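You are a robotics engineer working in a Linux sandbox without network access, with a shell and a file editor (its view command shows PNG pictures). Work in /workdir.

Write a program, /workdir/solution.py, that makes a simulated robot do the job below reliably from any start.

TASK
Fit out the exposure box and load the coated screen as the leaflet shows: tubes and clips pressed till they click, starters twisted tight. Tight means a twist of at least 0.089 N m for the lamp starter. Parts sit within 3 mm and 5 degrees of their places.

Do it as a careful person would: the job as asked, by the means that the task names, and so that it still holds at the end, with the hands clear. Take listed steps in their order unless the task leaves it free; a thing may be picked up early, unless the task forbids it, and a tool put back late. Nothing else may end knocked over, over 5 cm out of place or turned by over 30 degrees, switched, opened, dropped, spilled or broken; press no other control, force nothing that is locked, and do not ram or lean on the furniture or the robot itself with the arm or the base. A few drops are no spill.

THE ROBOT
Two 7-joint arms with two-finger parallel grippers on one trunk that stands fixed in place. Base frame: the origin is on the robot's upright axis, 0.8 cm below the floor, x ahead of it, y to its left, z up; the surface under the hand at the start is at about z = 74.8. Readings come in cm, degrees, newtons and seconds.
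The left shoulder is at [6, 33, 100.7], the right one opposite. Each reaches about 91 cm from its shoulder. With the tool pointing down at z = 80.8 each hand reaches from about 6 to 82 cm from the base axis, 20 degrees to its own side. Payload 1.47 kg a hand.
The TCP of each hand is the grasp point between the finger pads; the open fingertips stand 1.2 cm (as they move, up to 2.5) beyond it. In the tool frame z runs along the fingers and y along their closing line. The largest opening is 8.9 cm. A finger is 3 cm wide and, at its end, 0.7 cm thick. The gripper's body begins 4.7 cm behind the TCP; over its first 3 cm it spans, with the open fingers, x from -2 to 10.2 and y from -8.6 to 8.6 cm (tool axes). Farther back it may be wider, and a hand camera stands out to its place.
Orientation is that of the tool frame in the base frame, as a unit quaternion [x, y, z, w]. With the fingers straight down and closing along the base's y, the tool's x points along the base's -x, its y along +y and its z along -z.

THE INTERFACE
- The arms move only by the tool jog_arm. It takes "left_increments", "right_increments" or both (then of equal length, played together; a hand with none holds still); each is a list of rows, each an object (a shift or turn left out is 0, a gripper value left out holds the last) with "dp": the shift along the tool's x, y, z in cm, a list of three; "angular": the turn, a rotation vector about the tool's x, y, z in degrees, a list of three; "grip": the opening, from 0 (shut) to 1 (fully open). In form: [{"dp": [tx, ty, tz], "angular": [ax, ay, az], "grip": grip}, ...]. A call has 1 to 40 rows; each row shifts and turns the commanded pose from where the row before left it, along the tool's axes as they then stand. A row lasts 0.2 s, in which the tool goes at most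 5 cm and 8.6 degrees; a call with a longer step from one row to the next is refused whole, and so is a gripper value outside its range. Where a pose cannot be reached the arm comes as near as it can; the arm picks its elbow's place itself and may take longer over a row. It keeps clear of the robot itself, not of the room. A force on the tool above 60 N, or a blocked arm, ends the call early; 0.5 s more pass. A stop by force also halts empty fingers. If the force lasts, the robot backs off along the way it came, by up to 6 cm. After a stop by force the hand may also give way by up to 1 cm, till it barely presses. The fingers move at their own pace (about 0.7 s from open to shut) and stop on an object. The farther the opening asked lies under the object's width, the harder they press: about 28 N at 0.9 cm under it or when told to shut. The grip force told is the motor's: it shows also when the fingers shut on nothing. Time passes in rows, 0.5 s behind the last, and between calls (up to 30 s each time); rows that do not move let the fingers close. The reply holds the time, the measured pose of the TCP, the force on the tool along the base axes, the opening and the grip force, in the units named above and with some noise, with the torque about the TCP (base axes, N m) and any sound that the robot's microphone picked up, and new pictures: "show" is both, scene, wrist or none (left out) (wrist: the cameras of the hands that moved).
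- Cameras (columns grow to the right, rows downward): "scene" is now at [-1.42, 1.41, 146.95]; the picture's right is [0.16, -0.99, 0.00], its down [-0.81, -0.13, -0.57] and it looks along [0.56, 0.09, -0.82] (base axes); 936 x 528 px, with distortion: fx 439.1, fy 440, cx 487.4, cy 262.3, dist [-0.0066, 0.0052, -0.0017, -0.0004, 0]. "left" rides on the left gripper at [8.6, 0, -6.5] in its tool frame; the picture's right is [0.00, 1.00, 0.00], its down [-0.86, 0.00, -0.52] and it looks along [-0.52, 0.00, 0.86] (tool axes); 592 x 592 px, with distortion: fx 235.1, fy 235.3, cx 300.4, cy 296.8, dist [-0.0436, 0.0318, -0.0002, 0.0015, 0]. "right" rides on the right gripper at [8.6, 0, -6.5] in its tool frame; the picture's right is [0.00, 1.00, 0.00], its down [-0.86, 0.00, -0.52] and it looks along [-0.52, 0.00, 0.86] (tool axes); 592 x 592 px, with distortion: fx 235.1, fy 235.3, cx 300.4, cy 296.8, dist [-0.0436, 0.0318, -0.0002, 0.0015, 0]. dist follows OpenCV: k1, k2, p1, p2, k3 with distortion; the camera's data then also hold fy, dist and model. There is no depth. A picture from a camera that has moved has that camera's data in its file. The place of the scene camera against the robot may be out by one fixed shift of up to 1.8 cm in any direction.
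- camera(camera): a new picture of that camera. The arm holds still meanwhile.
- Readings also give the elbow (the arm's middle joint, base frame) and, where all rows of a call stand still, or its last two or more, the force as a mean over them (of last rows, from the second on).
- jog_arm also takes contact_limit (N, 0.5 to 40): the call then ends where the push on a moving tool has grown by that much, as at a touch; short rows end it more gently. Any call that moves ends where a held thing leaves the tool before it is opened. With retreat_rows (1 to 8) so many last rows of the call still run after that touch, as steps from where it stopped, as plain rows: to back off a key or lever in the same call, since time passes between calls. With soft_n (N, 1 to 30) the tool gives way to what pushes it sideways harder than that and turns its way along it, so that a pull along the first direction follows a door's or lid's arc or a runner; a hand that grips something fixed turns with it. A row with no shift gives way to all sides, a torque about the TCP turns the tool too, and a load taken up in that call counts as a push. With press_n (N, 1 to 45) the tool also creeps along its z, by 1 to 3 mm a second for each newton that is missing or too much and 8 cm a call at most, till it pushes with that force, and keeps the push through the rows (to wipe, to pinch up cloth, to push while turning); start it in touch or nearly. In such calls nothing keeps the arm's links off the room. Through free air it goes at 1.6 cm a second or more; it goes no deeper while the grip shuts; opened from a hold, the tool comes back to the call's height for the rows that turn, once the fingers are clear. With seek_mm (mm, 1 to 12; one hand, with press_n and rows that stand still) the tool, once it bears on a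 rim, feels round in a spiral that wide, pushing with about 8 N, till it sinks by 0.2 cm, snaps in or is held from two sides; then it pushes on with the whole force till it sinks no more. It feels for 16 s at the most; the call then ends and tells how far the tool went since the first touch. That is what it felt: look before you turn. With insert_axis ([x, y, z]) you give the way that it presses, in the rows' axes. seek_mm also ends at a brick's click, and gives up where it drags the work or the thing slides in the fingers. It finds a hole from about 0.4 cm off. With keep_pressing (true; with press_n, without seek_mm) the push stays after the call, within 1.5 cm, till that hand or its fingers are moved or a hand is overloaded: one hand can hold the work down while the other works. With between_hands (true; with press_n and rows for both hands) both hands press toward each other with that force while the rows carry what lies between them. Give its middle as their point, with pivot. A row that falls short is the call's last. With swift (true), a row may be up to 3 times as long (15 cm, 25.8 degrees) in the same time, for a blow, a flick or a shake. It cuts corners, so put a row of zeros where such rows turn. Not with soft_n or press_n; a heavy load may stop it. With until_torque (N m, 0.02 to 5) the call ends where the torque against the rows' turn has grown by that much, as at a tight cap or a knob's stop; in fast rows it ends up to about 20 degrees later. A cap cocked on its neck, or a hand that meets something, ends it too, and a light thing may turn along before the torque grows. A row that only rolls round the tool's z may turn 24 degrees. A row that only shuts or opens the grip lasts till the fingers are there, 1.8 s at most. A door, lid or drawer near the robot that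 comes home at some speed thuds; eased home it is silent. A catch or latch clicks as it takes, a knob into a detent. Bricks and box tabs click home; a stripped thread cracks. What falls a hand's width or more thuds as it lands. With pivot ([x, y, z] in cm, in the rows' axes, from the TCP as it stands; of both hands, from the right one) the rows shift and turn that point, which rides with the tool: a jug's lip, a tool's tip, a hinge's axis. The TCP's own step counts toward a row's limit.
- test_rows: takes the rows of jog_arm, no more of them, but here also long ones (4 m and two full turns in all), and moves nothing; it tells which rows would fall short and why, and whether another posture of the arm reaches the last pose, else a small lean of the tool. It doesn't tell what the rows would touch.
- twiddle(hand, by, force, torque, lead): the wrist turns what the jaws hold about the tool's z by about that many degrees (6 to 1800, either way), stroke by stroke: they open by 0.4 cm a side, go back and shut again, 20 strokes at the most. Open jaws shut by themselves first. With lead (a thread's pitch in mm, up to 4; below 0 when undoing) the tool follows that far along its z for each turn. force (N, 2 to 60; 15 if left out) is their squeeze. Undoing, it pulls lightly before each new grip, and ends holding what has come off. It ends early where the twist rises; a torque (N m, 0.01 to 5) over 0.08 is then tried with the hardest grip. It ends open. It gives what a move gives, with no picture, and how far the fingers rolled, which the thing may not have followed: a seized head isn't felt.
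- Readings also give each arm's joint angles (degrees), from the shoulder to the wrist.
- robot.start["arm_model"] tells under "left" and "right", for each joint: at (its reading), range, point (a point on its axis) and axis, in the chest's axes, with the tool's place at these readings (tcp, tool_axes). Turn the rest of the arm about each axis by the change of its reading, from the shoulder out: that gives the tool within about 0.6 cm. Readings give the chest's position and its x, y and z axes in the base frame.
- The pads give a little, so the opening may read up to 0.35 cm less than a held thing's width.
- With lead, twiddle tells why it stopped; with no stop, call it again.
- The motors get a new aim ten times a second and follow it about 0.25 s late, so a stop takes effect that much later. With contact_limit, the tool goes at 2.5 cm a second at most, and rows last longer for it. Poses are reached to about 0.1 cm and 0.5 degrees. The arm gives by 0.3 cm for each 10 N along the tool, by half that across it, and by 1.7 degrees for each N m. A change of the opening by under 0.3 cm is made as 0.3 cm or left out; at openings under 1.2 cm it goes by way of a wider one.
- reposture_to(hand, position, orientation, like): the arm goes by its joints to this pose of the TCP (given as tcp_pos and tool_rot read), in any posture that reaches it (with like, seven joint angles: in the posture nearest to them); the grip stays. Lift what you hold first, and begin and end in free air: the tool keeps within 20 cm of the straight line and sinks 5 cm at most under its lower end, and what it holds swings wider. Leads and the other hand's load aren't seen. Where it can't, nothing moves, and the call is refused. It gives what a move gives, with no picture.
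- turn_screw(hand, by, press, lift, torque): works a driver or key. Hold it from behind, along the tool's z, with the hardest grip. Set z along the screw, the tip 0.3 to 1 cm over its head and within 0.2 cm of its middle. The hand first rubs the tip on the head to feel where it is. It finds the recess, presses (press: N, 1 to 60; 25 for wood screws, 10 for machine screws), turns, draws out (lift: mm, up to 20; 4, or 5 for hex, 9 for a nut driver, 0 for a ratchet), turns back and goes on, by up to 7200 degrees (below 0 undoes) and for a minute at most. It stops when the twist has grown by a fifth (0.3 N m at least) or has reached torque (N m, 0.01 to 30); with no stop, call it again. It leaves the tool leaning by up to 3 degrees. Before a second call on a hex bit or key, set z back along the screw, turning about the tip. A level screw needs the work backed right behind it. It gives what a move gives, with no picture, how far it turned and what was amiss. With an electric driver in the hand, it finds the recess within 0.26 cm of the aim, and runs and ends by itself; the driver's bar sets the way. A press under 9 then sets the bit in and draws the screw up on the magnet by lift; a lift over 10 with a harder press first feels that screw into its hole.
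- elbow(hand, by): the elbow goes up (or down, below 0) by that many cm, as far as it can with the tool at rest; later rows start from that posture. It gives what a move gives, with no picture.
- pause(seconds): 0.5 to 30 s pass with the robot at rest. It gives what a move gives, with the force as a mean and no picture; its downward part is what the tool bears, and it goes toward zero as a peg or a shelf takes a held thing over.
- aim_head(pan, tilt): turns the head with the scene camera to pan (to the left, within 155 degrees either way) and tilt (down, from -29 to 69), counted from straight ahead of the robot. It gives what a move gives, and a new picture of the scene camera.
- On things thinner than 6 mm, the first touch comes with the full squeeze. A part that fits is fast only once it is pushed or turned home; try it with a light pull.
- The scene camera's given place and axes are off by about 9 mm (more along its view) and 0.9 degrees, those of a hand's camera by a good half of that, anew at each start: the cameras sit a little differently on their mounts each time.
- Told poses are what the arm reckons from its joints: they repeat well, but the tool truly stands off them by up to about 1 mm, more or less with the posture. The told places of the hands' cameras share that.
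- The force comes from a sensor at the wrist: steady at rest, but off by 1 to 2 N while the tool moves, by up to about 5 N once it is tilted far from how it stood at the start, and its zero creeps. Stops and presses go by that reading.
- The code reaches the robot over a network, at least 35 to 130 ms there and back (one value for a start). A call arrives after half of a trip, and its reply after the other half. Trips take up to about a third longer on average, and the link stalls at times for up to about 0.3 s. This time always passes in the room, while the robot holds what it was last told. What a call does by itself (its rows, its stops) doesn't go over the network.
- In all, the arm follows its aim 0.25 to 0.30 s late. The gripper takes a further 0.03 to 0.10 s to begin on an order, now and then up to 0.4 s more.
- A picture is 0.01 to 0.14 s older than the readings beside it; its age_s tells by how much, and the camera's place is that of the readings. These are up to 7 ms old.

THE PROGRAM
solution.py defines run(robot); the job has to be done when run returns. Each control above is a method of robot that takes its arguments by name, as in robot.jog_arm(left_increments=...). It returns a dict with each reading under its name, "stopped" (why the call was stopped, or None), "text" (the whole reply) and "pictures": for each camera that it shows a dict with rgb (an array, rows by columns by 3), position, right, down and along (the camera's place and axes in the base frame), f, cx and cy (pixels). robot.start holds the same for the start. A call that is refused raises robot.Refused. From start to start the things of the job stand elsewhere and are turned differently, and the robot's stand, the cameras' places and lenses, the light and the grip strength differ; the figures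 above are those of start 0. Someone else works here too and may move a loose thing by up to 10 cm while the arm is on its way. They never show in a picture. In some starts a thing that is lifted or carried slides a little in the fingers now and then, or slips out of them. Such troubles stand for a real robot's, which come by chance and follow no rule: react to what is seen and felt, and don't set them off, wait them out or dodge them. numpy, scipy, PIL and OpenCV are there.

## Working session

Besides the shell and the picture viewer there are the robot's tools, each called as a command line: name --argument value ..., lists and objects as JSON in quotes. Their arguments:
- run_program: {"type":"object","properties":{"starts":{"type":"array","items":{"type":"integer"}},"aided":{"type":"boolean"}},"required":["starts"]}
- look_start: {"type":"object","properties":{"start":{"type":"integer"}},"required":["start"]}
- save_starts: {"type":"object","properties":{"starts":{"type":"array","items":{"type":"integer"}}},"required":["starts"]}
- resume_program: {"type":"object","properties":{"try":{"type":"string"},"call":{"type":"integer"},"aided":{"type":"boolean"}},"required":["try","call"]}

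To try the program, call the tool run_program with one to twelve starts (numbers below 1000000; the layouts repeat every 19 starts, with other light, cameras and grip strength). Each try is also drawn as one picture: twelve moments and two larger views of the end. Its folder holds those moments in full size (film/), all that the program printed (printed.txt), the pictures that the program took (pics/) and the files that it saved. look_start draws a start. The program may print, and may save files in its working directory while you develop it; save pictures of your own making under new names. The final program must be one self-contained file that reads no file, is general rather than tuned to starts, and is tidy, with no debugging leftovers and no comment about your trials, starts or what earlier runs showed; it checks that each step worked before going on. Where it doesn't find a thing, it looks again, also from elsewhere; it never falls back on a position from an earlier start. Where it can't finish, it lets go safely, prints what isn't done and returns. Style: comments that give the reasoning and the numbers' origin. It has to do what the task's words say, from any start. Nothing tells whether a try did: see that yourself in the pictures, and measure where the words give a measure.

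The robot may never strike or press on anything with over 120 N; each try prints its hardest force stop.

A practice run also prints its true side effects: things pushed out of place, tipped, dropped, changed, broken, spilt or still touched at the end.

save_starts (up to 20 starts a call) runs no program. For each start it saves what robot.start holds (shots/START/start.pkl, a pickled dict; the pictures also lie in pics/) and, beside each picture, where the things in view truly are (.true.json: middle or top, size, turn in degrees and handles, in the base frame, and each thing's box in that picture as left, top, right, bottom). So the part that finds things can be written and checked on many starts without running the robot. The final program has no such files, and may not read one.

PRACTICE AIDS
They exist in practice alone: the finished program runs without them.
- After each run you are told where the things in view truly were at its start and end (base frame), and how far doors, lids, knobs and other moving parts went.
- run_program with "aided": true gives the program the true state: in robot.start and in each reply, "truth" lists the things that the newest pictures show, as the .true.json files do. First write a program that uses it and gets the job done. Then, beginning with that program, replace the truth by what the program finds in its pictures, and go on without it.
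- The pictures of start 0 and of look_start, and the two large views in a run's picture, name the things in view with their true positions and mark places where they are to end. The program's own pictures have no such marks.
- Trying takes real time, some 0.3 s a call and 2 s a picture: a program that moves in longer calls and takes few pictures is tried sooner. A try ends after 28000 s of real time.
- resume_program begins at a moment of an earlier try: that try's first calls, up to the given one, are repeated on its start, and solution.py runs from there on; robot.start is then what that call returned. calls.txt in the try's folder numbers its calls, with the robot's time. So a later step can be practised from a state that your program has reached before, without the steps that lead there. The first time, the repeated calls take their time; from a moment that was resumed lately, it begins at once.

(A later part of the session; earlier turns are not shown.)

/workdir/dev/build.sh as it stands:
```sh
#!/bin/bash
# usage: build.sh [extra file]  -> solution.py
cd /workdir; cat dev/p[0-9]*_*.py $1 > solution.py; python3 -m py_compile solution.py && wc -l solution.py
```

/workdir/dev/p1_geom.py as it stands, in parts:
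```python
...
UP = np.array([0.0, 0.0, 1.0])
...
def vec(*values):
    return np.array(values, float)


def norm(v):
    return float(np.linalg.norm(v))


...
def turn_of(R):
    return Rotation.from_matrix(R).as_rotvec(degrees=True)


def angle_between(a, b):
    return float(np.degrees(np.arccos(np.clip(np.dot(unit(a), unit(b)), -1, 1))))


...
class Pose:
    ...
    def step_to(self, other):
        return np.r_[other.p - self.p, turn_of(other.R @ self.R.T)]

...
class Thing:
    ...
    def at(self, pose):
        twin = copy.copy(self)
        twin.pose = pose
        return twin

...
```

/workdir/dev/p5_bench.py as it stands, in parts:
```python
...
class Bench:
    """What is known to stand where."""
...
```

```bash
cd /workdir && cat dev/p5_bench.py
```

```text
# ---------------------------------------------------------------- what stands where

BENCH_GUESS = 74.3  # the bench is at about 74.8, and the robot stands up to 1 cm higher or lower
WORK_AREA = ((15, 110), (-85, 105))  # all that the two arms can reach in front of the robot
SURE = 0.45  # share of its outline that a thing shows at least; look-alikes stay well under it
LOOSE = (0.5, 0.5, 0.4, 15, 15, 15)  # how far a found thing may be off its first guess, cm and degrees
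FIXED = 1e-3


class Bench:
    """What is known to stand where."""

    def __init__(self):
        self.box = None
        self.fixtures = [Thing(TRUNK, Pose())]
        self.loose = []
        self.fitted = {}  # seat: the part in it
        self.spots = collections.defaultdict(list)  # kind: poses in which it can be put down for a moment

    @property
    def level(self):
        return self.box.pose.p[2] if self.box else BENCH_GUESS

    def things(self, but=None):
        return [t for t in (self.box, *self.fixtures, *self.loose, *self.fitted.values()) if t and t is not but]

    def base(self, kind):
        """The thing that parts of this kind sit on."""
        return self.box if kind.base is BOX else self.fitted[kind.base.seats[0]]

    def squatter(self, kind, seat):
        """A loose part that lies at this seat without being properly in it."""
        place = self.base(kind).pose(seat.p)
        return next((part for part in self.loose if part.kind is kind and norm(part.pose.p - place) < 3), None)

    def missing(self, kind):
        return len(kind.seats) - sum(t.kind is kind for t in self.things())

    def room(self, cloud, poses, but=None):
        """For each pose, how near the points that ride with it come to anything; one cloud, or one each."""
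        clouds = np.broadcast_to(cloud, (len(poses), *np.shape(cloud)[-2:]))
        points = np.vstack([pose(own) for pose, own in zip(poses, clouds)])
        gaps = points[:, 2] - self.level
        low, high = points.min(0) - 3, points.max(0) + 3
        for thing in self.things(but):
            corners = thing.pose(thing.hull.cloud())
            if (corners.max(0) > low).all() and (corners.min(0) < high).all():
                near = points[:, 2] < corners[:, 2].max() + 3
                gaps[near] = np.minimum(gaps[near], thing.distance(points[near]))
        return np.minimum(gaps.reshape(len(poses), -1).min(1), 3)

    def over(self, pose, height, cloud=hand_cloud(4.0)):
        """The pose raised, if need be, till the lowest point that rides with it is that high over the bench."""
        return pose.moved(UP * max(self.level + height - pose(cloud)[:, 2].min(), 0))

    def find(self, kind, views, count, grounds, sigma=LOOSE, area=WORK_AREA):
        """Up to `count` things of a kind, besides the known ones, that the views surely show."""
        known, tried, found = self.things(), [], []
        for ground, rest in itertools.product(grounds, kind.rests):
            for pose in suggest(kind, rest, views, known, self.level + ground, area, count + 5):
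                near = [view for view in views if view.shows(view.project(pose.p), -20)]
                tried.append(fit(kind.at(pose), near, known, sigma))
        for pose, share in sorted(tried, key=lambda result: -result[1]):
            thing = kind.at(pose)
            solid = [t for t in known + found if t.kind]
            if share > SURE and all(t.distance(pose(thing.cloud)).min() > -0.55 for t in solid):
                found.append(thing)
        self.tried = tried  #DEV
        return found[:count]

    def review(self, views, grounds=(0.7 * BOARD,)):
        """Bring the loose parts up to date with the views: forget what has gone and find what is missing."""
        for part in self.loose[:]:
            middle, others = part.pose(part.hull.middle), self.things(part)
            plain = [view for view in views if view.sees(middle, others)]
            if len(plain) > 1:
                part.pose, share = fit(part, plain, others, LOOSE)
                if share < SURE:
                    self.loose.remove(part)
        for kind in (SCREEN, PANE, PAD, TUBE, CLIP, WEIGHT, STARTER):  # the plainest first: they explain most
            if self.missing(kind):
                self.loose += self.find(kind, views, self.missing(kind), grounds)
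        for part in self.loose:
            level_out(part)

    def note_spots(self):
        """Places that are known to be level, because something lies level on them."""
        for part in self.loose:
            if part.kind is TUBE:
                rack = Thing(RACK, flat(part.pose.p, heading(part.pose.axis)))
                self.fixtures.append(rack)
                board = rack.pose.moved(-1.3 * UP)
                for kind in (STARTER, CLIP, WEIGHT):
                    self.spots[kind].append(board @ kind.rests[0])
                self.spots[STARTER] += [board @ flat(yaw=yaw) @ STARTER.rests[1] for yaw in (0, 90, 180, 270)]
            if part.kind is PANE:
                for kind, yaw in itertools.product((SCREEN, PAD), (0, 45, -45)):
                    self.spots[kind].append(flat(part.pose.p, part.pose.yaw + yaw))
            if part.kind is TUBE or part.pose.axis[2] > 0.99 + 0.009 * (not part.kind.period):
                self.spots[part.kind].append(part.pose)

    def move_box(self, pose):
        """The fitted parts go along with the box."""
        change = pose @ self.box.pose.inv()
        for thing in (self.box, *self.fitted.values()):
            thing.pose = change @ thing.pose

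    def follow_box(self, views):
        """Fix the box anew. Each arm's told poses are off in their own way, and pressing can shift it."""
        pose, share = fit(self.box, views, self.things(), (0.3, 0.3, 0.1, FIXED, FIXED, 0.5),
                          riders=list(self.fitted.values()))
        if share < SURE:
            raise Trouble("the box is not where it was")
        self.move_box(pose)


def level_out(part):
    """A resting part is level, or propped on a board's edge. Any much smaller tilt is noise."""
    rest = max(part.kind.rests, key=lambda r: -abs(r.axis[2] - part.pose.axis[2]))
    axis = part.pose.axis
    wanted = unit([*axis[:2], 0]) * rest.axis[0] + UP * rest.axis[2]
    if angle_between(axis, wanted) < 0.5 * np.degrees(BOARD / (2 * part.hull.half.max())):
        part.pose = part.pose.nudged(np.r_[0, 0, 0, swing(axis, wanted)])


# ---------------------------------------------------------------- planning

Option = collections.namedtuple("Option", "cost arm hold pose opening")  # pose: the part's, as it is held
Move = collections.namedtuple("Move", "cost part take put seat")  # no seat: it is only put down on the way
NO_WAY = 1e3
IMPOSSIBLE = Move(NO_WAY, None, None, None, None)
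DETOUR = 4.0  # the cost of putting a part down and taking it anew; 12 degrees of lean cost 1


def cost_of(choice):
    return choice.cost


class Planner:
    """Chooses arms, holds and ways that are within reach and clear of everything."""

    def __init__(self, bench, arms):
        self.bench, self.arms = bench, arms

    def options(self, part, poses, holds, twist=0):
        """The cheapest Option for each arm and hold, of those that serve the part at one of the poses."""
        pairs = [(hold, pose) for hold in holds for pose in poses if (pose @ hold.tool).axis[2] < -0.5]
        if not pairs:
            return {}
        turns = [flat(yaw=yaw) for yaw in np.linspace(0, -twist, 1 + twist // 25)]
        tools = [pose @ twisted @ hold.tool for hold, pose in pairs for twisted in turns]

        def least(values):
            return np.reshape(values, (len(pairs), -1)).min(1)

        # The fingers come in with 0.8 cm to spare on each side, or with 0.3 where it is cramped.
        gaps, widths = (1.6, 0.6), np.repeat([hold.width for hold, _ in pairs], len(turns))
        room = np.array([least(self.bench.room([hand_cloud(w + gap) for w in widths], tools, part)) for gap in gaps])
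        cramp = np.where(room > 0.08, 4 * np.maximum(0.7 - room, 0), NO_WAY) + [[0.0], [1.0]]
        effort = cramp.min(0) + [hold.cost + angle_between((pose @ hold.tool).axis, -UP) / 12 for hold, pose in pairs]
        best = {}
        for arm in self.arms:
            spare = least(np.minimum(arm.solve(tools)[1], arm.solve([t.moved(9 * UP) for t in tools])[1] + 4))
            wound = -least(-np.abs(arm.bearings(tools) - 180))
            cost = effort + wound / 300 + np.where(spare > 0, np.maximum(15 - spare, 0) / 6, NO_WAY)
            for k in np.argsort(cost)[:np.sum(cost < NO_WAY)]:
                best.setdefault((arm, pairs[k][0]), Option(cost[k], arm, *pairs[k], widths[k * len(turns)]
                                                           + gaps[cramp[:, k].argmin()]))
        return best

    def takes(self, part, pose, either_end):
        kind = part.kind
        if kind is STARTER and abs(pose.axis[2]) < 0.7:  # its holds are made for a level frame
            poses = [p for p in kind.twins(pose, either_end) if abs(p.R[2, 1]) < 0.1]
            return self.options(part, poses, [CROSSWISE, *FETCHING])
        return self.options(part, kind.twins(pose, kind is TUBE), kind.holds)

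    def puts(self, kind, seat):
        goal = self.bench.base(kind).pose @ seat
        return self.options(self.bench.squatter(kind, seat), kind.twins(goal, kind is TUBE), kind.holds,
                            twist=105 if kind is STARTER else 0)

    def stopovers(self, part):
        """For each free spot, the Options for setting the part down there, or for taking it from there."""
        result = []
        for rest in self.bench.spots[part.kind]:
            heights = rest(part.cloud)[:, 2]
            if self.bench.room(part.cloud[heights > heights.min() + 0.45], [rest], part)[0] > 0.05:
                result.append(self.takes(part, rest, False))
        return result

    def put_down(self, arm):
        """The best Option for being rid of what an arm holds."""
        key = arm, arm.hold
        return min((there[key] for there in self.stopovers(arm.part) if key in there), key=cost_of, default=None)

    @staticmethod
    def direct(part, seat, takes, puts):
        """The cheapest move without a stop: one hand and one hold, or a starter passed to the other hand."""
        return min((Move(take.cost + put.cost, part, take, put, seat)
                    for take, put in itertools.product(takes.values(), puts.values())
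                    if take.hold is (put.hold if take.arm is put.arm else CROSSWISE)), key=cost_of, default=IMPOSSIBLE)

    def best_move(self, part, seat, takes, puts, stopovers):
        """The first leg of the cheapest way that gets a part to a seat."""
        if self.bench.squatter(part.kind, seat) not in (None, part):
            return IMPOSSIBLE
        moves = [self.direct(part, seat, takes, puts)]
        if part.kind is CLIP and part.pose.axis[2] < 0.995:  # its hole is tight, so it is better stood level first
            moves[0] = moves[0]._replace(cost=moves[0].cost + 2 * DETOUR)
        for there in stopovers:
            onward = DETOUR + self.direct(part, seat, there, puts).cost
            moves += [Move(takes[key].cost + there[key].cost + onward, part, takes[key], there[key], None)
                      for key in takes if key in there]
        return min(moves, key=cost_of)

    def next_move(self, kind):
        """Pair the loose parts with the empty seats as cheaply as can be, and begin with the easiest."""
        parts = [part for part in self.bench.loose if part.kind is kind]
        seats = [seat for seat in kind.seats if seat not in self.bench.fitted]
        if not parts:
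            raise Trouble(f"no {kind.name} is to be seen")
        takes = {part: self.takes(part, part.pose, not part.ends_known) for part in parts}
        puts = {seat: self.puts(kind, seat) for seat in seats}
        for roundabout in (False, True):
            stopovers = self.stopovers(parts[0].at(Pose())) if roundabout else []
            table = {(part, seat): self.best_move(part, seat, takes[part], puts[seat], stopovers)
                     for part in parts for seat in seats}
            moves = min(([table[pair] for pair in zip(parts, order)]
                         for order in itertools.permutations(seats, len(parts))),
                        key=lambda pairing: sum(move.cost for move in pairing))
            if max(move.cost for move in moves) < 2 * DETOUR:
                break
        move = min(moves, key=cost_of)
        if move.cost >= NO_WAY:
            raise Trouble(f"no hand can take a {kind.name} to its place")
        return move

    def route(self, arm, goal):
        """The lowest way to a pose that keeps the hand and its load clear of everything."""
        cloud = hand_cloud(np.ceil(min(arm.width, 8.0)))
        if arm.part:
            cloud = np.vstack([cloud, arm.grasp(arm.part.cloud)])
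        # 8.5 cm is over any loose part, also one that was moved unseen.
        for height, tuck in itertools.product((8.5, 10, 11.5, 14, 16, 18, 23, 29), (99, 66, 56, 46)):
            poses = arm.route(*(self.bench.over(pose, height, cloud) for pose in (arm.pose, goal)), tuck)
            if self.bench.room(cloud, poses).min() > 1.2 and arm.solve(poses)[1].min() > -9:
                return poses + [goal]
        raise Trouble("there is no free way for the arm")

    def viewpoints(self, arm, target, distance, number=3):
        """Poses from which the hand's camera sees a point, from as different sides as the arm allows."""
        poses, flaws = [], []
        for yaw, lean, more in itertools.product(range(0, 360, 12), (0, 20, -15, -30), (0, 8)):
            tool = aimed((0, 0, 0), yaw, (0, lean))
            # The camera sits at (8.6, 0, -6.5); a ray 24 degrees off the tool's axis passes the fingers well.
            poses.append(tool.moved(target - tool(vec(8.6, 0, -6.5) + (distance + more) * turn([0, -24, 0])[:, 2])))
            flaws.append(abs(lean) / 3 + more)
        usable = (arm.solve(poses)[1] > 5) & (self.bench.room(hand_cloud(8.0), poses) > 2.9)
        usable &= [norm((pose.p - arm.shoulder)[:2]) > 26 for pose in poses]
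        poses, flaws = [pose for pose, ok in zip(poses, usable) if ok], np.array(flaws)[usable]
        if not poses:
            return []
        eyes = np.array([pose([8.6, 0, -6.5]) for pose in poses])
        chosen = [int(np.argmin(arm.bearings(poses) / 8 + flaws))]
        while len(chosen) < number:
            apart = np.min([np.linalg.norm(eyes - eyes[k], axis=1) for k in chosen], 0)
            chosen.append(int(np.argmax(apart - flaws)))
        return sorted((poses[k] for k in chosen), key=lambda pose: arm.bearings([pose])[0])
```

```bash
cd /workdir && cat dev/p6_job.py dev/lib.py dev/dry.py
```

```text
# ---------------------------------------------------------------- the job

TIGHT = 0.089  # N m, from the task
TOUCH = 3.0  # N: a clear touch that shifts nothing
SEATED = 0.2  # cm: the task allows 0.3, and the cameras are good to about 0.1


class Job:
    def __init__(self, robot):
        self.robot = robot
        self.arms = [Arm(robot, side) for side in ("left", "right")]
        self.bench = Bench()
        self.planner = Planner(self.bench, self.arms)
        self.focus = None  # where work was last done: the first place to look when something is amiss

    # -- getting about

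    def other(self, arm):
        return self.arms[arm is self.arms[0]]

    def rest_pose(self, arm):
        """Out to its own side, where it is clear of the other arm and of the head's view."""
        return arm.polar(32, 45 * arm.sign, BENCH_GUESS + 32)

    def park(self, arm):
        if norm(arm.pose.p - self.rest_pose(arm).p) > 3:
            self.swing_to(arm, self.rest_pose(arm))

    def travel(self, arm, goal, opening=None):
        self.park(self.other(arm))
        self.swing_to(arm, goal, opening)

    def swing_to(self, arm, goal, opening=None):
        for _ in range(3):
            arm.go(*self.planner.route(arm, goal), opening=opening)
            miss = arm.pose.step_to(goal)
            if norm(miss[:3]) < 1.5 and norm(miss[3:]) < 4:
                return
            # The elbow wanders over many moves, till a joint meets its stop. Sort it out high up.
            high = arm.polar(45, heading(arm.pose.p - arm.shoulder), self.bench.level + 30)
            arm.go(arm.pose.moved(UP * max(high.p[2] - 4 - arm.pose.p[2], 0)))
            arm.reposture(high)
        raise Trouble("the arm does not get where it should")

    # -- looking

    def looks(self, arm, poses):
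        views = []
        for pose in poses:
            self.travel(arm, pose, FULL_OPENING)
            views.append(arm.look())
        return views

    def sweep(self, arm):
        """Four pictures from above that cover all that the arm can reach."""
        poses = [arm.polar(radius, outward * arm.sign, self.bench.level + 29, 180, 0, 25)
                 for radius, outward in ((52, -42), (60, -10), (58, 25), (37, 10))]
        return self.looks(arm, [pose for pose in poses if self.bench.room(hand_cloud(8.0), [pose])[0] > 2])

    def look_at_box(self, arm):
        return self.looks(arm, self.planner.viewpoints(arm, self.bench.box.pose([0, 0, 4]), 34))

    def find_box(self):
        """A first place for the box and for the leaflet behind it, good to some 3 cm, from the head."""
        bench, pan = self.bench, self.robot.start["head pan, tilt"][0]
        for aside, tilt in ((0, 48), (-20, 42), (20, 54)):
            views = [View(self.robot.aim_head(pan=pan + aside, tilt=tilt)["pictures"]["scene"])]
            bench.box = bench.box or next(iter(bench.find(BOX, views, 1, [0], (2, 2, 0.5, FIXED, FIXED, 4))), None)
            if bench.box:
                behind = ((bench.box.pose.p[0] + 10, 115), both(45, bench.box.pose.p[1]))
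                leaflet = bench.find(LEAFLET, views, 1, [0], (2, 2, 0.5, FIXED, FIXED, 6), behind)
                if leaflet:
                    bench.fixtures += leaflet
                    return
        if not bench.box:
            raise Trouble("the exposure box is not to be seen")

    def calibrate(self, arm, views, sigma):
        """Find how the hand's camera sits, and with that where the box truly is and which way round."""
        box = self.bench.box
        box.pose, _ = fit(box, views, [], sigma, (32, 20, 14, 10, 6, 4), mount=arm.mount)
        box.pose = max((box.pose, box.pose @ flat(yaw=180)), key=lambda p: fit(box.at(p), views, [], sigma, (3, 2))[1])
        box.pose, share = fit(box, views, [], sigma, (3, 2, 2), mount=arm.mount)
        if share < SURE:
            raise Trouble(f"the {arm.side} camera does not make out the box")

    def survey(self):
        for arm in reversed(self.arms):
            arm.reposture(self.rest_pose(arm))
        self.find_box()
        views, sigma = [], (2, 2, 2, FIXED, FIXED, 3)
        for arm in sorted(self.arms, key=lambda a: norm(a.shoulder - self.bench.box.pose.p)):
            own = self.look_at_box(arm) + self.sweep(arm)
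            self.calibrate(arm, [v for v in own if v.sees(self.bench.box.pose.p, [])], sigma)
            views, sigma = views + own, (0.05, 0.05, 0.03, FIXED, FIXED, 0.1)  # the arms agree to a millimetre
        self.bench.review(views)
        self.bench.note_spots()

    def look_again(self, kind):
        """Bring the picture of the bench up to date: first where work was last done, then everywhere."""
        bench = self.bench
        grounds = [0.7 * BOARD, 1.8] + [p.pose.p[2] - bench.level + lift for p in bench.fitted.values()
                                        for under, lift in ((PANE, 0.5), (PAD, 3.0)) if p.kind is under]
        if self.focus is not None:
            arm = min(self.arms, key=lambda a: norm(a.shoulder - self.focus))
            target = vec(*self.focus[:2], bench.level + 3)
            bench.review(self.looks(arm, self.planner.viewpoints(arm, target, 30)), grounds)
        if bench.missing(kind):
            bench.review([v for arm in self.arms for v in self.look_at_box(arm) + self.sweep(arm)], grounds)

    def aside(self, arm, pose):
        """A pose 7 cm to one side: a picture from there and one from the pose itself give depth."""
        poses = [pose.moved(7 * k * unit(pose.R[:, 1] * [1, 1, 0])) for k in SIDES]
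        score = np.minimum(arm.solve(poses)[1], 20 * (self.bench.room(hand_cloud(6.0), poses) - 1.5))
        return poses[np.argmax(score)] if score.max() > -3 else pose

    # -- taking

    def locate(self, part, views):
        """Fix a loose part from the newest views; someone may have moved it even between them."""
        before, others = part.pose, self.bench.things(part)
        pose, share = fit(part, views[-1:], others, (0.5, 0.5, 0.1, 4, 4, 4), (9, 5, 3, 2))
        if len(views) > 1 and share > SURE:
            pose, share = fit(part.at(pose), views, others, LOOSE, (4, 3, 2, 2))
        if share < SURE:
            self.bench.loose.remove(part)
            raise Trouble(f"the {part.kind.name} is not where it was")
        part.pose = pose
        level_out(part)
        if norm(pose.p - before.p) > 1.0:
            raise Trouble(f"the {part.kind.name} has moved")

    def pick(self, part, take):
        arm, hold = take.arm, take.hold
        part.pose, self.focus = take.pose, take.pose.p
        tool = part.pose @ hold.tool
        clear = part.pose(part.cloud)[:, 2].max() - self.bench.level + 1.2
        self.travel(arm, self.aside(arm, self.bench.over(tool, max(clear + 2, 9))), take.opening)
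        views = [arm.look()]
        self.locate(part, views)
        self.descend(arm, self.bench.over(part.pose @ hold.tool, clear))
        views.append(arm.look())
        self.locate(part, views)
        tool = part.pose @ hold.tool
        arm.settle(self.bench.over(tool, clear - 0.7))
        self.descend(arm, tool.moved(0.25 * UP))
        arm.tare()
        arm.settle(tool)
        if arm.push[2] > 1.5:  # a fingertip is on a board's edge
            arm.nudge(UP * (arm.push[2] / STIFFNESS[2] + 0.15))
        self.close_on(arm, part, hold)
        self.bench.loose.remove(part)
        arm.go(arm.pose.moved(3 * UP), shift=1.0)

    def descend(self, arm, pose):
        """Go gently, and back out if anything is in the way."""
        start = arm.pose
        arm.go(pose, shift=0.5, turning=4.0, contact_limit=5)
        if norm(arm.pose.p - pose.p) > 0.5:
            arm.go(start, shift=1.0)
            raise Trouble("something is in the hand's way")

    def close_on(self, arm, part, hold):
        opening = arm.width
        arm.grip(0)
        if abs(arm.width - hold.width) > 0.4:
            arm.grip(opening)
            raise Trouble(f"the fingers did not close on the {part.kind.name}")
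        grasp = arm.pose.inv() @ part.pose
        pinched = grasp(hold.tool([0, 0, 1.5]))
        arm.part, arm.hold, arm.grasp = part, hold, grasp.moved([0, -pinched[1], 0])  # the pads centre it

    def measure_grasp(self, arm):
        """See how the part sits in the fingers now. Returns the picture, with the part as cover."""
        view, part = arm.look(), arm.part
        for sigma, reaches in (((0.2, 0.04, 0.05, 0.7, 1.5, 0.7), (8, 4, 3, 2)),
                               ((1.0, 0.05, 1.0, 1.0, 12.0, 1.0), (30, 20, 12, 8, 4, 3, 2))):
            pose, share = fit(part, [view], self.bench.things(), sigma, reaches, arm.pose.R)
            if share > SURE:
                part.pose, arm.grasp = pose, arm.pose.inv() @ pose
                view.hand.append(part.at(pose))
                return view
        raise Trouble(f"the {part.kind.name} does not sit right in the fingers")

    def hand_over(self, giver, hold):
        """Pass a starter between the hands, from a crosswise hold to one from its end or back.

        The two tools meet in a V in front of the chest, each on its own half of the starter."""
        taker, part = self.other(giver), giver.part
        across = giver if giver.hold is CROSSWISE else taker
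        meeting = aimed([45, 0, self.bench.level + 21], -90 * across.sign, (0, -48)) @ CROSSWISE.tool.inv()
        self.travel(giver, meeting @ giver.hold.tool)
        self.focus = meeting.p
        self.measure_grasp(giver)
        slid = (giver.hold.tool @ giver.grasp).p
        if norm(slid) > 0.6:
            raise Trouble("the starter has slid in the fingers")
        # Along the starter the taker keeps its distance from the giver's fingers, wherever the starter is.
        tool = giver.pose @ giver.hold.tool.inv() @ Pose([*slid[:2], 0.08]) @ hold.tool
        if hold is CROSSWISE:
            tool = tool.moved(-0.16 * meeting.axis)
        way_in = tool.axis if hold is CROSSWISE else -meeting.axis
        self.swing_to(taker, tool.moved(-9 * way_in), hold.width + 1.4)
        taker.settle(tool.moved(-3 * way_in))
        self.descend(taker, tool)
        self.close_on(taker, part, hold)
        giver.let_go()
        giver.grip(hold.width + 1.2)
        giver.go(giver.pose.moved(-6 * giver.pose.axis if giver is across else 6 * meeting.axis), shift=1.5)

    # -- placing

    def hover(self, arm, goal, lead):
        """Bring the held part to just over the place where its guides begin; return the tool's last pose.

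        goal() gives the part's pose in its place, by what is known at the time."""
        bench, part = self.bench, arm.part
        self.focus, views = goal().p, []
        for height in (lead + 3.0, lead + 0.5):
            pose = goal().moved(height * UP) @ arm.grasp.inv()
            if views:
                self.descend(arm, pose)
            else:
                self.travel(arm, bench.over(pose, 9.2, arm.grasp(part.cloud)))
            views.append(self.measure_grasp(arm))
            if bench.box.hull.distance(bench.box.pose.local(goal().p)) < 3:
                bench.follow_box(views)
        arm.settle(goal().moved(height * UP) @ arm.grasp.inv())
        arm.tare()
        arm.clicked = False
        return goal() @ arm.grasp.inv()

    def feel_for_hole(self, arm, force):
        arm.jog([STILL] * 3, press_n=force, seek_mm=4, insert_axis=(-UP @ arm.pose.R).tolist())
        arm.jog([STILL] * 2)

    def seat_tube(self, arm, tool):
        """Between its two holders there is only 0.15 cm of play; on top of one it stops 1.9 cm high."""
        if arm.press(tool, TOUCH) < 1.0:
            arm.press(tool, 26)
        return arm.clicked

    def seat_clip(self, arm, tool):
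        if arm.press(tool, TOUCH) > 0.6 and not arm.clicked:
            self.feel_for_hole(arm, 12)
        if arm.pose.p[2] - tool.p[2] < 0.85:
            arm.press(tool, 45)
        return arm.clicked

    def seat_starter(self, arm, tool):
        """A bayonet: a quarter turn clockwise to a stop, turned on till the twist is well over TIGHT.

        Upside down, a starter turns freely. The fingers slip at about 0.25 N m, before anything cracks."""
        if arm.press(tool, TOUCH) > 0.3:
            self.feel_for_hole(arm, 8)
            if arm.pose.p[2] - tool.p[2] > 0.3:
                return False
        start, turned, twist = arm.pose, 0.0, 0.0
        for _ in range(40):
            if turned > 120 or (turned > 80 and twist > 1.7 * TIGHT):
                break
            spin, lever = -UP * (8 if turned < 72 else 3), arm.pose.p - arm.part.pose.p
            arm.nudge(turn(spin) @ lever - lever + 0.7 * (arm.push - 4 * UP) / STIFFNESS, spin)
            turned = -start.step_to(arm.pose)[5]
            twist = (arm.moment + np.cross(arm.pose.p - arm.part.pose.p, arm.push) / 100)[2]
        arm.part.upside_down = twist < 0.4 * TIGHT
        return twist > 1.15 * TIGHT

    def lay_in(self, arm, tool):
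        """The pane, screen, pad and weights lie loose between low guides; on one they stop too high."""
        return arm.press(tool, TOUCH) < (0.2 if arm.part.kind is WEIGHT else 0.45)

    def release(self, arm, opening):
        """Open and rise straight up; the part is a loose thing again till it has been checked."""
        arm.relax()
        part = arm.let_go()
        self.bench.loose.append(part)
        arm.grip(opening)
        top = part.pose(part.cloud)[:, 2].max() - self.bench.level
        arm.go(self.bench.over(arm.pose, top + 1.5), shift=1.0)
        return part

    def set_down(self, put):
        arm = put.arm
        arm.press(self.hover(arm, lambda: put.pose, 0.6), TOUCH / 2)
        return self.release(arm, put.opening)

    def turn_over(self, arm):
        """Lay an upside-down starter on the board, to be taken by its other end."""
        self.hand_over(arm, CROSSWISE)
        put = self.planner.put_down(self.other(arm))
        if not put:
            raise Trouble("there is no place to lay the starter down")
        part = self.set_down(put)
        part.pose, part.ends_known, part.upside_down = part.pose @ END_FOR_END, True, False

    def place(self, put, seat):
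        arm, bench = put.arm, self.bench
        part, kind, base = arm.part, arm.part.kind, bench.base(arm.part.kind)
        within = base.pose.inv() @ put.pose
        seat_it = {TUBE: self.seat_tube, STARTER: self.seat_starter, CLIP: self.seat_clip}.get(kind, self.lay_in)
        # The camera judges worst along the tool's x, so further tries aim a little off that way.
        for off in (0, 0, 0.13, -0.13, 0.26, -0.26):
            tool = self.hover(arm, lambda: base.pose @ within, kind.lead)
            tool = tool.moved(off * unit(tool.R[:, 0] * [1, 1, 0]))
            if seat_it(arm, tool):
                self.release(arm, put.opening)
                return self.check_seated(arm, part, seat, within)
            arm.relax()
            arm.go(arm.pose.moved((kind.lead + 2) * UP), shift=0.5)
            if part.upside_down:
                return self.turn_over(arm)
        raise Trouble(f"the {kind.name} does not go home")

    def check_seated(self, arm, part, seat, within):
        """Measure the part against its seat from two sides. If it is off it stays loose, to be taken again."""
        bench, base = self.bench, self.bench.base(part.kind)
        views = [arm.look()]
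        self.swing_to(arm, self.aside(arm, self.bench.over(arm.pose.moved(3 * UP), 10)))
        views.append(arm.look())
        bench.follow_box(views)
        goal = base.pose @ within
        part.pose, share = fit(part.at(goal), views, bench.things(part), (0.3, 0.3, 0.3, 3, 3, 3))
        off = goal.step_to(part.pose)
        # A click or a tight twist has already shown that a part is home; the look only shows that it stayed.
        limit = 2 * SEATED if part.kind in (TUBE, STARTER, CLIP) else SEATED
        if share < SURE or norm(off[:2]) > limit or abs(off[2]) > limit or norm(off[3:]) > 20 * limit:
            raise Trouble(f"the {part.kind.name} is not in its place")
        bench.loose.remove(part)
        bench.fitted[seat] = part
        part.pose = goal.nudged(off * [1, 1, 0, 0, 0, 1])
        if part.kind is PANE:  # both arms reach it, so clips can change hands on it
            bench.spots[CLIP] += [part.pose @ flat([x, 5 * k, 0.5]) for x in (-12, 0, 12) for k in SIDES]

    # -- the whole

    def empty_hands(self):
        """Put down whatever is held: on a known level spot, or else gently on what lies below."""
        for arm in self.arms:
            with contextlib.suppress(Trouble):
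                put = arm.part and self.planner.put_down(arm)
                if put:
                    self.travel(arm, self.bench.over(put.pose @ arm.grasp.inv(), 10))
            if arm.part:
                self.focus = arm.part.pose.p
                with contextlib.suppress(Trouble):
                    arm.go(arm.pose.moved(UP * (self.bench.level - arm.pose.p[2])), shift=0.3, contact_limit=TOUCH)
                    self.release(arm, arm.width + 1.0)

    def fit_all(self, kind):
        """One step of the leaflet. After any mishap: hands empty, look again, plan again."""
        bench, mishaps, unsure = self.bench, 0, False
        for _ in range(12 * len(kind.seats)):
            if all(seat in bench.fitted for seat in kind.seats):
                return
            try:
                if unsure or bench.missing(kind) == sum(seat not in bench.fitted for seat in kind.seats):
                    self.look_again(kind)
                unsure = False
                move = self.planner.next_move(kind)
                self.pick(move.part, move.take)
                if move.put.arm is not move.take.arm:
                    self.hand_over(move.take.arm, move.put.hold)
                if move.seat:
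                    self.place(move.put, move.seat)
                else:
                    self.set_down(move.put)
            except (Trouble, self.robot.Refused) as trouble:
                print(f"{kind.name}: {trouble}")
                self.empty_hands()
                mishaps, unsure = mishaps + 1, True
                if mishaps > 4 + 2 * len(kind.seats):
                    break
        raise Trouble(f"cannot fit every {kind.name}")

    def undone(self):
        counts = ((sum(seat not in self.bench.fitted for seat in kind.seats), kind) for kind in ORDER)
        return [f"{count} x {kind.name}" for count, kind in counts if count]


def run(robot):
    job = Job(robot)
    try:
        job.survey()
        for kind in ORDER:
            job.fit_all(kind)
    except (Trouble, robot.Refused) as trouble:
        print(f"Stopped: {trouble}.")
    for arm in job.arms:
        with contextlib.suppress(Trouble, robot.Refused):
            job.park(arm)
    print("Not fitted: " + ", ".join(job.undone()) if job.undone() else "All parts are fitted.")
import os,glob,json,pickle
_d=os.path.dirname(os.path.abspath(__file__))
def source(upto=99): return ''.join(open(f).read() for f in sorted(glob.glob(_d+'/p[0-9]*_*.py')) if int(os.path.basename(f)[1])<=upto)
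exec(compile(source(),'all_src','exec'))
from tools import grid
np.set_printoptions(linewidth=200,precision=2,suppress=True)
TC=Pose([8.6,0,-6.5],np.array([[0,1,0],[-0.8557,0,-0.5175],[-0.5175,0,0.8557]]).T)
def loadview(path,mount=None,width=8.88):
    d=json.load(open(path+'.json')); d['rgb']=cv2.imread(path+'.png')[...,::-1]
    v=View(d,mount)
    if 'scene' not in path:
        v.tool=v.told@TC.inv(); v.hand=[Thing(gripper(width),v.tool)]
    return v
def draw(view,things,others=(),k=2,crop=None,flip=True):
    im=cv2.resize(view.rgb[...,::-1].astype(np.uint8),None,fx=k,fy=k,interpolation=cv2.INTER_CUBIC)
    for t in things:
        l,n,p=outline(t,view,[o for o in list(others)+list(things) if o is not t])
        for q in view.project(t.pose(l)): cv2.circle(im,(int(round((q[0]+0.5)*k-0.5)),int(round((q[1]+0.5)*k-0.5))),1,(0,0,255),-1)
    if crop:
        c=view.project(things[0].pose(things[0].hull.middle))*k; im=cv2.getRectSubPix(im,(crop,crop),(float(c[0]),float(c[1])))
    return np.ascontiguousarray(im[::-1,::-1]) if flip else im
def shapefit(make,par,free,pose,views,mount=None,psig=(1,1,1,1e-3,1e-3,3),reaches=(6,4,3,2,2,2),others=(),calfit=True):
    """dev: fit shape parameters too (make(par)->solids); edge points ride with their solid's scaled coordinates"""
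    from scipy.optimize import least_squares
    par=dict(par)
    for reach in reaches:
        sol=make(par); th=Thing(sol,pose); F=[]
        for v in views:
            l,n,p=outline(th,v,others)
            if not len(l): continue
            px=v.project(pose(l)); off,cl=find_edges(v,px,n,p,reach)
            D=np.array([np.abs(s.distance(l))+(0 if s.paint>PLAIN else 9)+_edgedist(s,l) for s in sol]); own=D.argmin(0)
            F.append((v,l,n,px+off[:,None]*n,cl,own))
        e0=mount.error if mount else None
        def un(x):
            q=dict(par); q.update({k:par[k]+x[12+i] for i,k in enumerate(free)})
            return q,pose.nudged(x[:6]*psig),(e0.nudged(x[6:12]*calfit) if mount else None)
        def res(x):
            q,ps,e=un(x); s2=make(q); out=[]
            for v,l,n,ed,cl,own in F:
                l2=l.copy()
                for j in np.unique(own):
                    a,b=sol[j],s2[j]; m=own==j; rel=(l[m]-a.middle); sc=np.tile(b.half/a.half,(m.sum(),1))
                    if getattr(a,'bore',0):
                        inner=np.hypot(rel[:,0],rel[:,1])<(a.bore+a.radius)/2; sc[inner,:2]=b.bore/a.bore
                    l2[m]=b.middle+rel*sc
                out.append(((v.project(ps(l2),v.told@e if e is not None and v.mount is mount else None)-ed)*n).sum(1)*cl)
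            return np.concatenate(out+[x*0.3])
        r=least_squares(res,np.zeros(12+len(free)),loss='cauchy',f_scale=0.2*reach,max_nfev=15)
        par,pose,e=un(r.x)
        if mount: mount.error=e
    print('n',len(r.fun),'med|res| %.2f'%np.median(np.abs(r.fun)),'pose',pose.p,'yaw %.2f'%pose.yaw,pose.axis, *(('cal',mount.error.p,turn_of(mount.error.R)) if mount else ()))
    print({k:round(float(par[k]),2) for k in free})
    return par,pose
def _edgedist(s,l):
    if isinstance(s,Block):
        q=np.sort(np.abs(np.abs(l-s.middle)-s.half),1); return q[:,1]
    return 0
def cal0(side):
    p,R,_=pickle.load(open(_d+'/../tmp/cal6.pkl','rb'))[0,side]; m=Mount(); m.error=Pose(p,R); return m
def ortho(v,pose,w,h,res=0.05):
    a=(np.arange(int(w/res))+0.5)*res-w/2; b=(np.arange(int(h/res))+0.5)*res-h/2
    Pn=pose(np.stack([*np.meshgrid(a,-b),np.zeros((len(b),len(a)))],-1)); m=v.project(Pn).astype(np.float32)
    return cv2.remap(v.rgb[...,::-1].astype(np.uint8),m,None,cv2.INTER_CUBIC)
def gridded(v,pose,w,h,res):
    im=ortho(v,pose,w,h,res)
    for x in range(-int(w/2),int(w/2)+1):
        for y in range(-int(h/2),int(h/2)+1):
            cv2.circle(im,(int((x+w/2)/res),int((h/2-y)/res)),2 if x%5==0 and y%5==0 else 0,(0,0,255),-1)
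    return im

def survey_views(s):
    LOG,T=pickle.load(open(_d+f'/../data/{s}/log.pkl','rb'))
    fs=sorted(g[:-4] for g in glob.glob(_d+f'/../data/{s}/*.png') if '000_' not in g)
    M={'left':Mount(),'right':Mount()}; V={'left':[],'right':[]}
    for f in fs[1:]:
        side=f.split('_')[-1]; V[side].append(loadview(f,M[side]))
    return loadview(fs[0]),V,T
KINDS={k.name:k for k in (BOX,)+ORDER}
def from_truth(t):
    k=KINDS[t['name']]; c=vec(*t['centre']); h=t['foot_top_z'][1]-t['foot_top_z'][0]
    if k is TUBE or (k is STARTER and h<3.3): return k.at(flat(c,t['yaw'])@lying())
    if k is STARTER: return k.at(flat(c))
    th=k.at(Pose()); return k.at(flat(c-th.hull.middle,t['yaw']))
"""planner dry run on the true layouts: no vision, no physics"""
import sys,time; sys.path.insert(0,'/workdir/dev')
from lib import *
class Rb: pass
def truth(s):
    T={}
    for c in ('scene','left','right'):
        for t in json.load(open(f'/workdir/shots/{s}/pics/000_{c}.true.json'))['things']: T[t['name'],tuple(t['centre'])]=t
    return list(T.values())
for s in map(int,sys.argv[1:]):
    r=Rb(); r.start=pickle.load(open(f'/workdir/shots/{s}/start.pkl','rb')); J=Job(r); B=J.bench; P=J.planner; t0=time.time()
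    T=truth(s); B.box=from_truth(T[0]); B.loose=[from_truth(t) for t in T[1:]]
    for p in B.loose:
        if p.kind is not TUBE and p.kind is not STARTER: p.pose.p[2]=max(p.pose.p[2],B.level)
    yw=[heading(p.pose.axis) for p in B.loose if p.kind is TUBE][0]+90
    F=flat(B.box.pose.p,yw); ext=F.local(B.box.pose(B.box.cloud))[:,0].max()
    B.fixtures.append(LEAFLET.at(F@flat([ext+8,0,0])@LEAFLET.rests[0])); B.note_spots()
    for a in J.arms: a.pose=J.rest_pose(a)
    out=[]; vp=[len(P.viewpoints(a,B.box.pose([0,0,4]),34)) for a in J.arms]
    def go(a,goal):
        try:
            ps=P.route(a,goal); a.pose=goal; return ps[0].p[2]-B.level
        except Trouble: a.pose=goal; out.append('NOROUTE'); return 0
    for kind in ORDER:
        out.append('|'+kind.name.split()[1][:2])
        for n in range(9):
            if all(x in B.fitted for x in kind.seats): break
            try: m=P.next_move(kind)
            except Trouble as e:
                out.append('FAIL')
                for x in kind.seats:
                    if x not in B.fitted: B.fitted[x]=kind.at(B.base(kind).pose@x)
                break
            a=m.take.arm; tool=m.take.pose@m.take.hold.tool; a.width=m.take.opening
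            go(a,J.aside(a,B.over(tool,9))); a.pose=tool.moved(3*UP); B.loose.remove(m.part)
            a=m.put.arm; a.part=m.part; a.grasp=m.put.hold.tool.inv(); a.width=m.put.hold.width
            t2=m.put.pose@m.put.hold.tool; pose=t2.moved((kind.lead+3)*UP)
            h=go(a,pose.moved(UP*max(B.level+9.2-pose(a.grasp(m.part.cloud))[:,2].min(),0))); a.part=None; m.part.pose=m.put.pose
            if m.seat: B.fitted[m.seat]=m.part
            else: B.loose.append(m.part)
            if kind is PANE and m.seat: B.spots[CLIP]+=[m.part.pose@flat([x,5*k,0.5]) for x in (-12,0,12) for k in SIDES]
            l1,l2=angle_between(tool.axis,-UP),angle_between(t2.axis,-UP)
            out.append('%s%s%s%s:%.0f'%(m.take.arm.side[0].upper(),'x' if a is not m.take.arm else '','' if m.seat else '>','%.0f/%.0f'%(l1,l2) if l1+l2>1 else '',m.cost))
    out=' '.join(out).split('|'); out=[o for o in out if o[:2]=='st' or re.search('FAIL|NOROUTE|>',o)]
    print(s,vp,*out,'%.0fs'%(time.time()-t0),flush=True)
```

```bash
cd /workdir && cat > dev/dbg.py <<'EOF'


# ======================= DEV logging wrapper =======================
import time as _time, pickle as _pickle, traceback as _tb
np.set_printoptions(linewidth=200, precision=2, suppress=True)
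_S = dict(n=0, t=0.0, truth=[], depth=0, log=None, pic=0, job=None)
def L(*a):
    if _S['log'] is None: _S['log'] = open('log.txt', 'w')
    print('[%d %.0f]' % (_S['n'], _S['t']) + ' ' * (1 + _S['depth']), *a, file=_S['log'], flush=True)
class _Proxy:
    def __init__(s, r): s._r = r; s.start = r.start; s.Refused = r.Refused
    def __getattr__(s, name):
        f = getattr(s._r, name)
        def g(**k):
            try: r = f(**k)
            except s._r.Refused as e:
                _S['n'] += 1; L('REFUSED', name, str(e)[:300]); raise
            _S['n'] += 1; _S['t'] = r.get('time_s', 0)
            if r.get('truth'): _S['truth'] = r['truth']
            if r.get('pictures'): _S['pic'] += 1
            if r.get('stopped'): L('STOPPED', name, r['stopped'][:200])
            m = re.findall('heard[^\n]*', r['text'])
            if m: L(*m)
            if 'seek_mm' in k: L('seek:', [l for l in r['text'].split('\n') if 'seek' in l or 'felt' in l or 'sank' in l])
            return r
        return g
def _true(part):
    T = _S['truth']; T = T.get('things', []) if isinstance(T, dict) else T
    c = part.pose(part.hull.middle); C = [t for t in T if t['name'] == part.kind.name and 'centre' in t]
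    if not C: return ''
    t = min(C, key=lambda t: norm(vec(*t['centre']) - c))
    return 'err %s' % (c - t['centre']) + (' tilt %s' % t['tilt'] if t.get('tilt') else '')
def _d(x):
    if isinstance(x, Arm): return x.side
    if isinstance(x, Thing): return '%s@%s' % (x.kind.name if x.kind else '?', x.pose.p)
    if isinstance(x, Kind): return x.name
    if isinstance(x, Pose): return 'P%s' % x.p
    if isinstance(x, Option): return 'opt(%s c%.1f lean%.0f op%.1f %s)' % (x.arm.side, x.cost, angle_between((x.pose @ x.hold.tool).axis, -UP), x.opening, x.pose.p)
    if isinstance(x, (int, float, bool, np.floating, np.bool_)): return '%.2f' % x
    return ''
def _wrap(cls, name, after=None):
    f = getattr(cls, name)
    def g(s, *a, **k):
        L(name, *[_d(x) for x in a]); _S['depth'] += 1
        try:
            r = f(s, *a, **k)
            if after: L('=>', after(s, r, *a))
            return r
        except Trouble as e:
            if not getattr(e, 'told', 0): L('TROUBLE', e); e.told = 1
            raise
        finally: _S['depth'] -= 1
    setattr(cls, name, g)
for _n in 'survey look_again pick hand_over place set_down turn_over empty_hands feel_for_hole'.split():
    if hasattr(Job, _n): _wrap(Job, _n)
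for _n in 'seat_tube seat_clip seat_starter lay_in'.split():
    _wrap(Job, _n, lambda s, r, arm, tool, *a: '%s off %s F %s M %s' % (r, arm.pose.p - tool.p, arm.push, arm.moment))
_wrap(Job, 'calibrate', lambda s, r, arm, *a: '%s %s box %s %.1f %s' % (arm.mount.error.p, turn_of(arm.mount.error.R), s.bench.box.pose.p, s.bench.box.pose.yaw, _true(s.bench.box)))
_wrap(Job, 'close_on', lambda s, r, arm, *a: 'w %.2f F %s j %s' % (arm.width, arm.push, arm.joints.round()))
_wrap(Job, 'check_seated')
_wrap(Arm, 'press', lambda s, r, *a: '%.2f F %s click %s' % (r, s.push, s.clicked))
_wrap(Arm, 'reposture')
_wrap(Bench, 'review', lambda s, r, *a: '\n    '.join([''] + [_d(p) + ' ax %s' % p.pose.axis for p in s.loose]))
_fit, _find = fit, Bench.find
def fit(thing, views, *a, **k):
    pose, share = _fit(thing, views, *a, **k)
    if not _S.get('quiet'): L('fit', thing.kind.name, len(views), 'step', thing.pose.step_to(pose), 'share %.2f' % share, _true(thing.at(pose)))
    return pose, share
def _qfind(s, kind, *a, **k):
    _S['quiet'] = 1
    try: r = _find(s, kind, *a, **k)
    finally: _S['quiet'] = 0
    L('find', kind.name, len(r), np.sort([t[1] for t in s.tried])[::-1][:7])
    return r
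Bench.find = _qfind
_fit_all = Job.fit_all
def _save(job, name):
    robot = job.robot
    for o in (job, *job.arms): o.robot = None
    try: L('STATE', name)
    finally:
        for o in (job, *job.arms): o.robot = robot
def _fa(s, kind):
    L('=====', kind.name); return _fit_all(s, kind)
Job.fit_all = _fa
_run = run
def run(robot):
    t0 = _time.process_time()
    try: _run(_Proxy(robot))
    except Exception:
        L(_tb.format_exc()); print(_tb.format_exc()[-700:])
    print('calls %d pics %d time %.0f cpu %.0f' % (_S['n'], _S['pic'], _S['t'], _time.process_time() - t0))
EOF
dev/build.sh dev/dbg.py
```

```text
1632 solution.py
```

run_program --starts '[0]' --aided true

```text
start 0: the program ran to its end; ended at 1154 s after 558 calls; force stops 0; side effects: none; picture: runs/020_start0/film.png
truly, at the start (base frame, cm): exposure box middle [46.5, 22.0, 78.7], turned -6.0 degrees; acrylic pane middle [35.3, 63.0, 77.0], turned -90.0 degrees; coated screen middle [67.6, 64.8, 76.5], turned 40.0 degrees; pressure pad middle [65.3, -19.4, 78.2], turned 102.0 degrees; steel weight middle [50.3, -0.9, 78.6], turned 90.0 degrees; steel weight middle [50.3, -8.9, 78.6], turned 90.0 degrees; lamp tube middle [28.7, -11.3, 76.7], turned -90.0 degrees; lamp tube middle [33.4, -11.3, 76.7], turned -90.0 degrees; lamp tube middle [38.1, -11.3, 76.7], turned -90.0 degrees; lamp starter middle [55.2, -17.6, 76.5], turned 155.0 degrees; lamp starter middle [44.1, -5.3, 77.2], turned 90.0 degrees; lamp starter middle [45.1, -9.1, 76.5], turned -77.0 degrees; pane clip middle [42.7, -15.7, 76.4], turned 90.0 degrees; pane clip middle [44.0, -22.9, 76.4], turned 90.0 degrees; pane clip middle [50.6, -16.6, 76.4], turned 90.0 degrees; pane clip middle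 [54.7, -31.6, 75.8], turned -8.0 degrees
truly, at the end (base frame, cm): exposure box middle [46.4, 22.0, 78.7], turned -6.0 degrees; acrylic pane middle [35.3, 63.0, 77.0], turned -90.0 degrees; coated screen middle [67.6, 64.8, 76.5], turned 40.0 degrees; pressure pad middle [65.3, -19.4, 78.2], turned 102.0 degrees; steel weight middle [50.3, -0.9, 78.6], turned 90.0 degrees; steel weight middle [50.3, -8.9, 78.6], turned 90.0 degrees; lamp tube middle [44.1, 28.5, 77.9], turned -6.0 degrees; lamp tube middle [43.4, 22.3, 77.9], turned -6.0 degrees; lamp tube middle [42.8, 16.1, 77.9], turned -6.0 degrees; lamp starter middle [28.4, -10.8, 77.2], turned -52.0 degrees; lamp starter middle [37.7, -11.3, 76.5], turned 88.0 degrees; lamp starter middle [45.3, -9.0, 76.5], turned 11.0 degrees; pane clip middle [42.7, -15.7, 76.4], turned 90.0 degrees; pane clip middle [44.0, -22.9, 76.4], turned 90.0 degrees; pane clip middle [50.6, -16.6, 76.4], turned 90.0 degrees; pane clip middle [54.7, -31.6, 75.8], turned -8.0 degrees
lamp starter: the lamp starter does not go home
lamp starter: the lamp starter does not sit right in the fingers
lamp starter: the box is not where it was
lamp starter: the lamp starter is not where it was
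lamp starter: something is in the hand's way
lamp starter: something is in the hand's way
lamp starter: something is in the hand's way
lamp starter: something is in the hand's way
lamp starter: something is in the hand's way
lamp starter: something is in the hand's way
lamp starter: something is in the hand's way
Stopped: cannot fit every lamp starter.
Not fitted: 3 x lamp starter, 1 x acrylic pane, 4 x pane clip, 1 x coated screen, 1 x pressure pad, 2 x steel weight
calls 558 pics 105 time 1154 cpu 72
```

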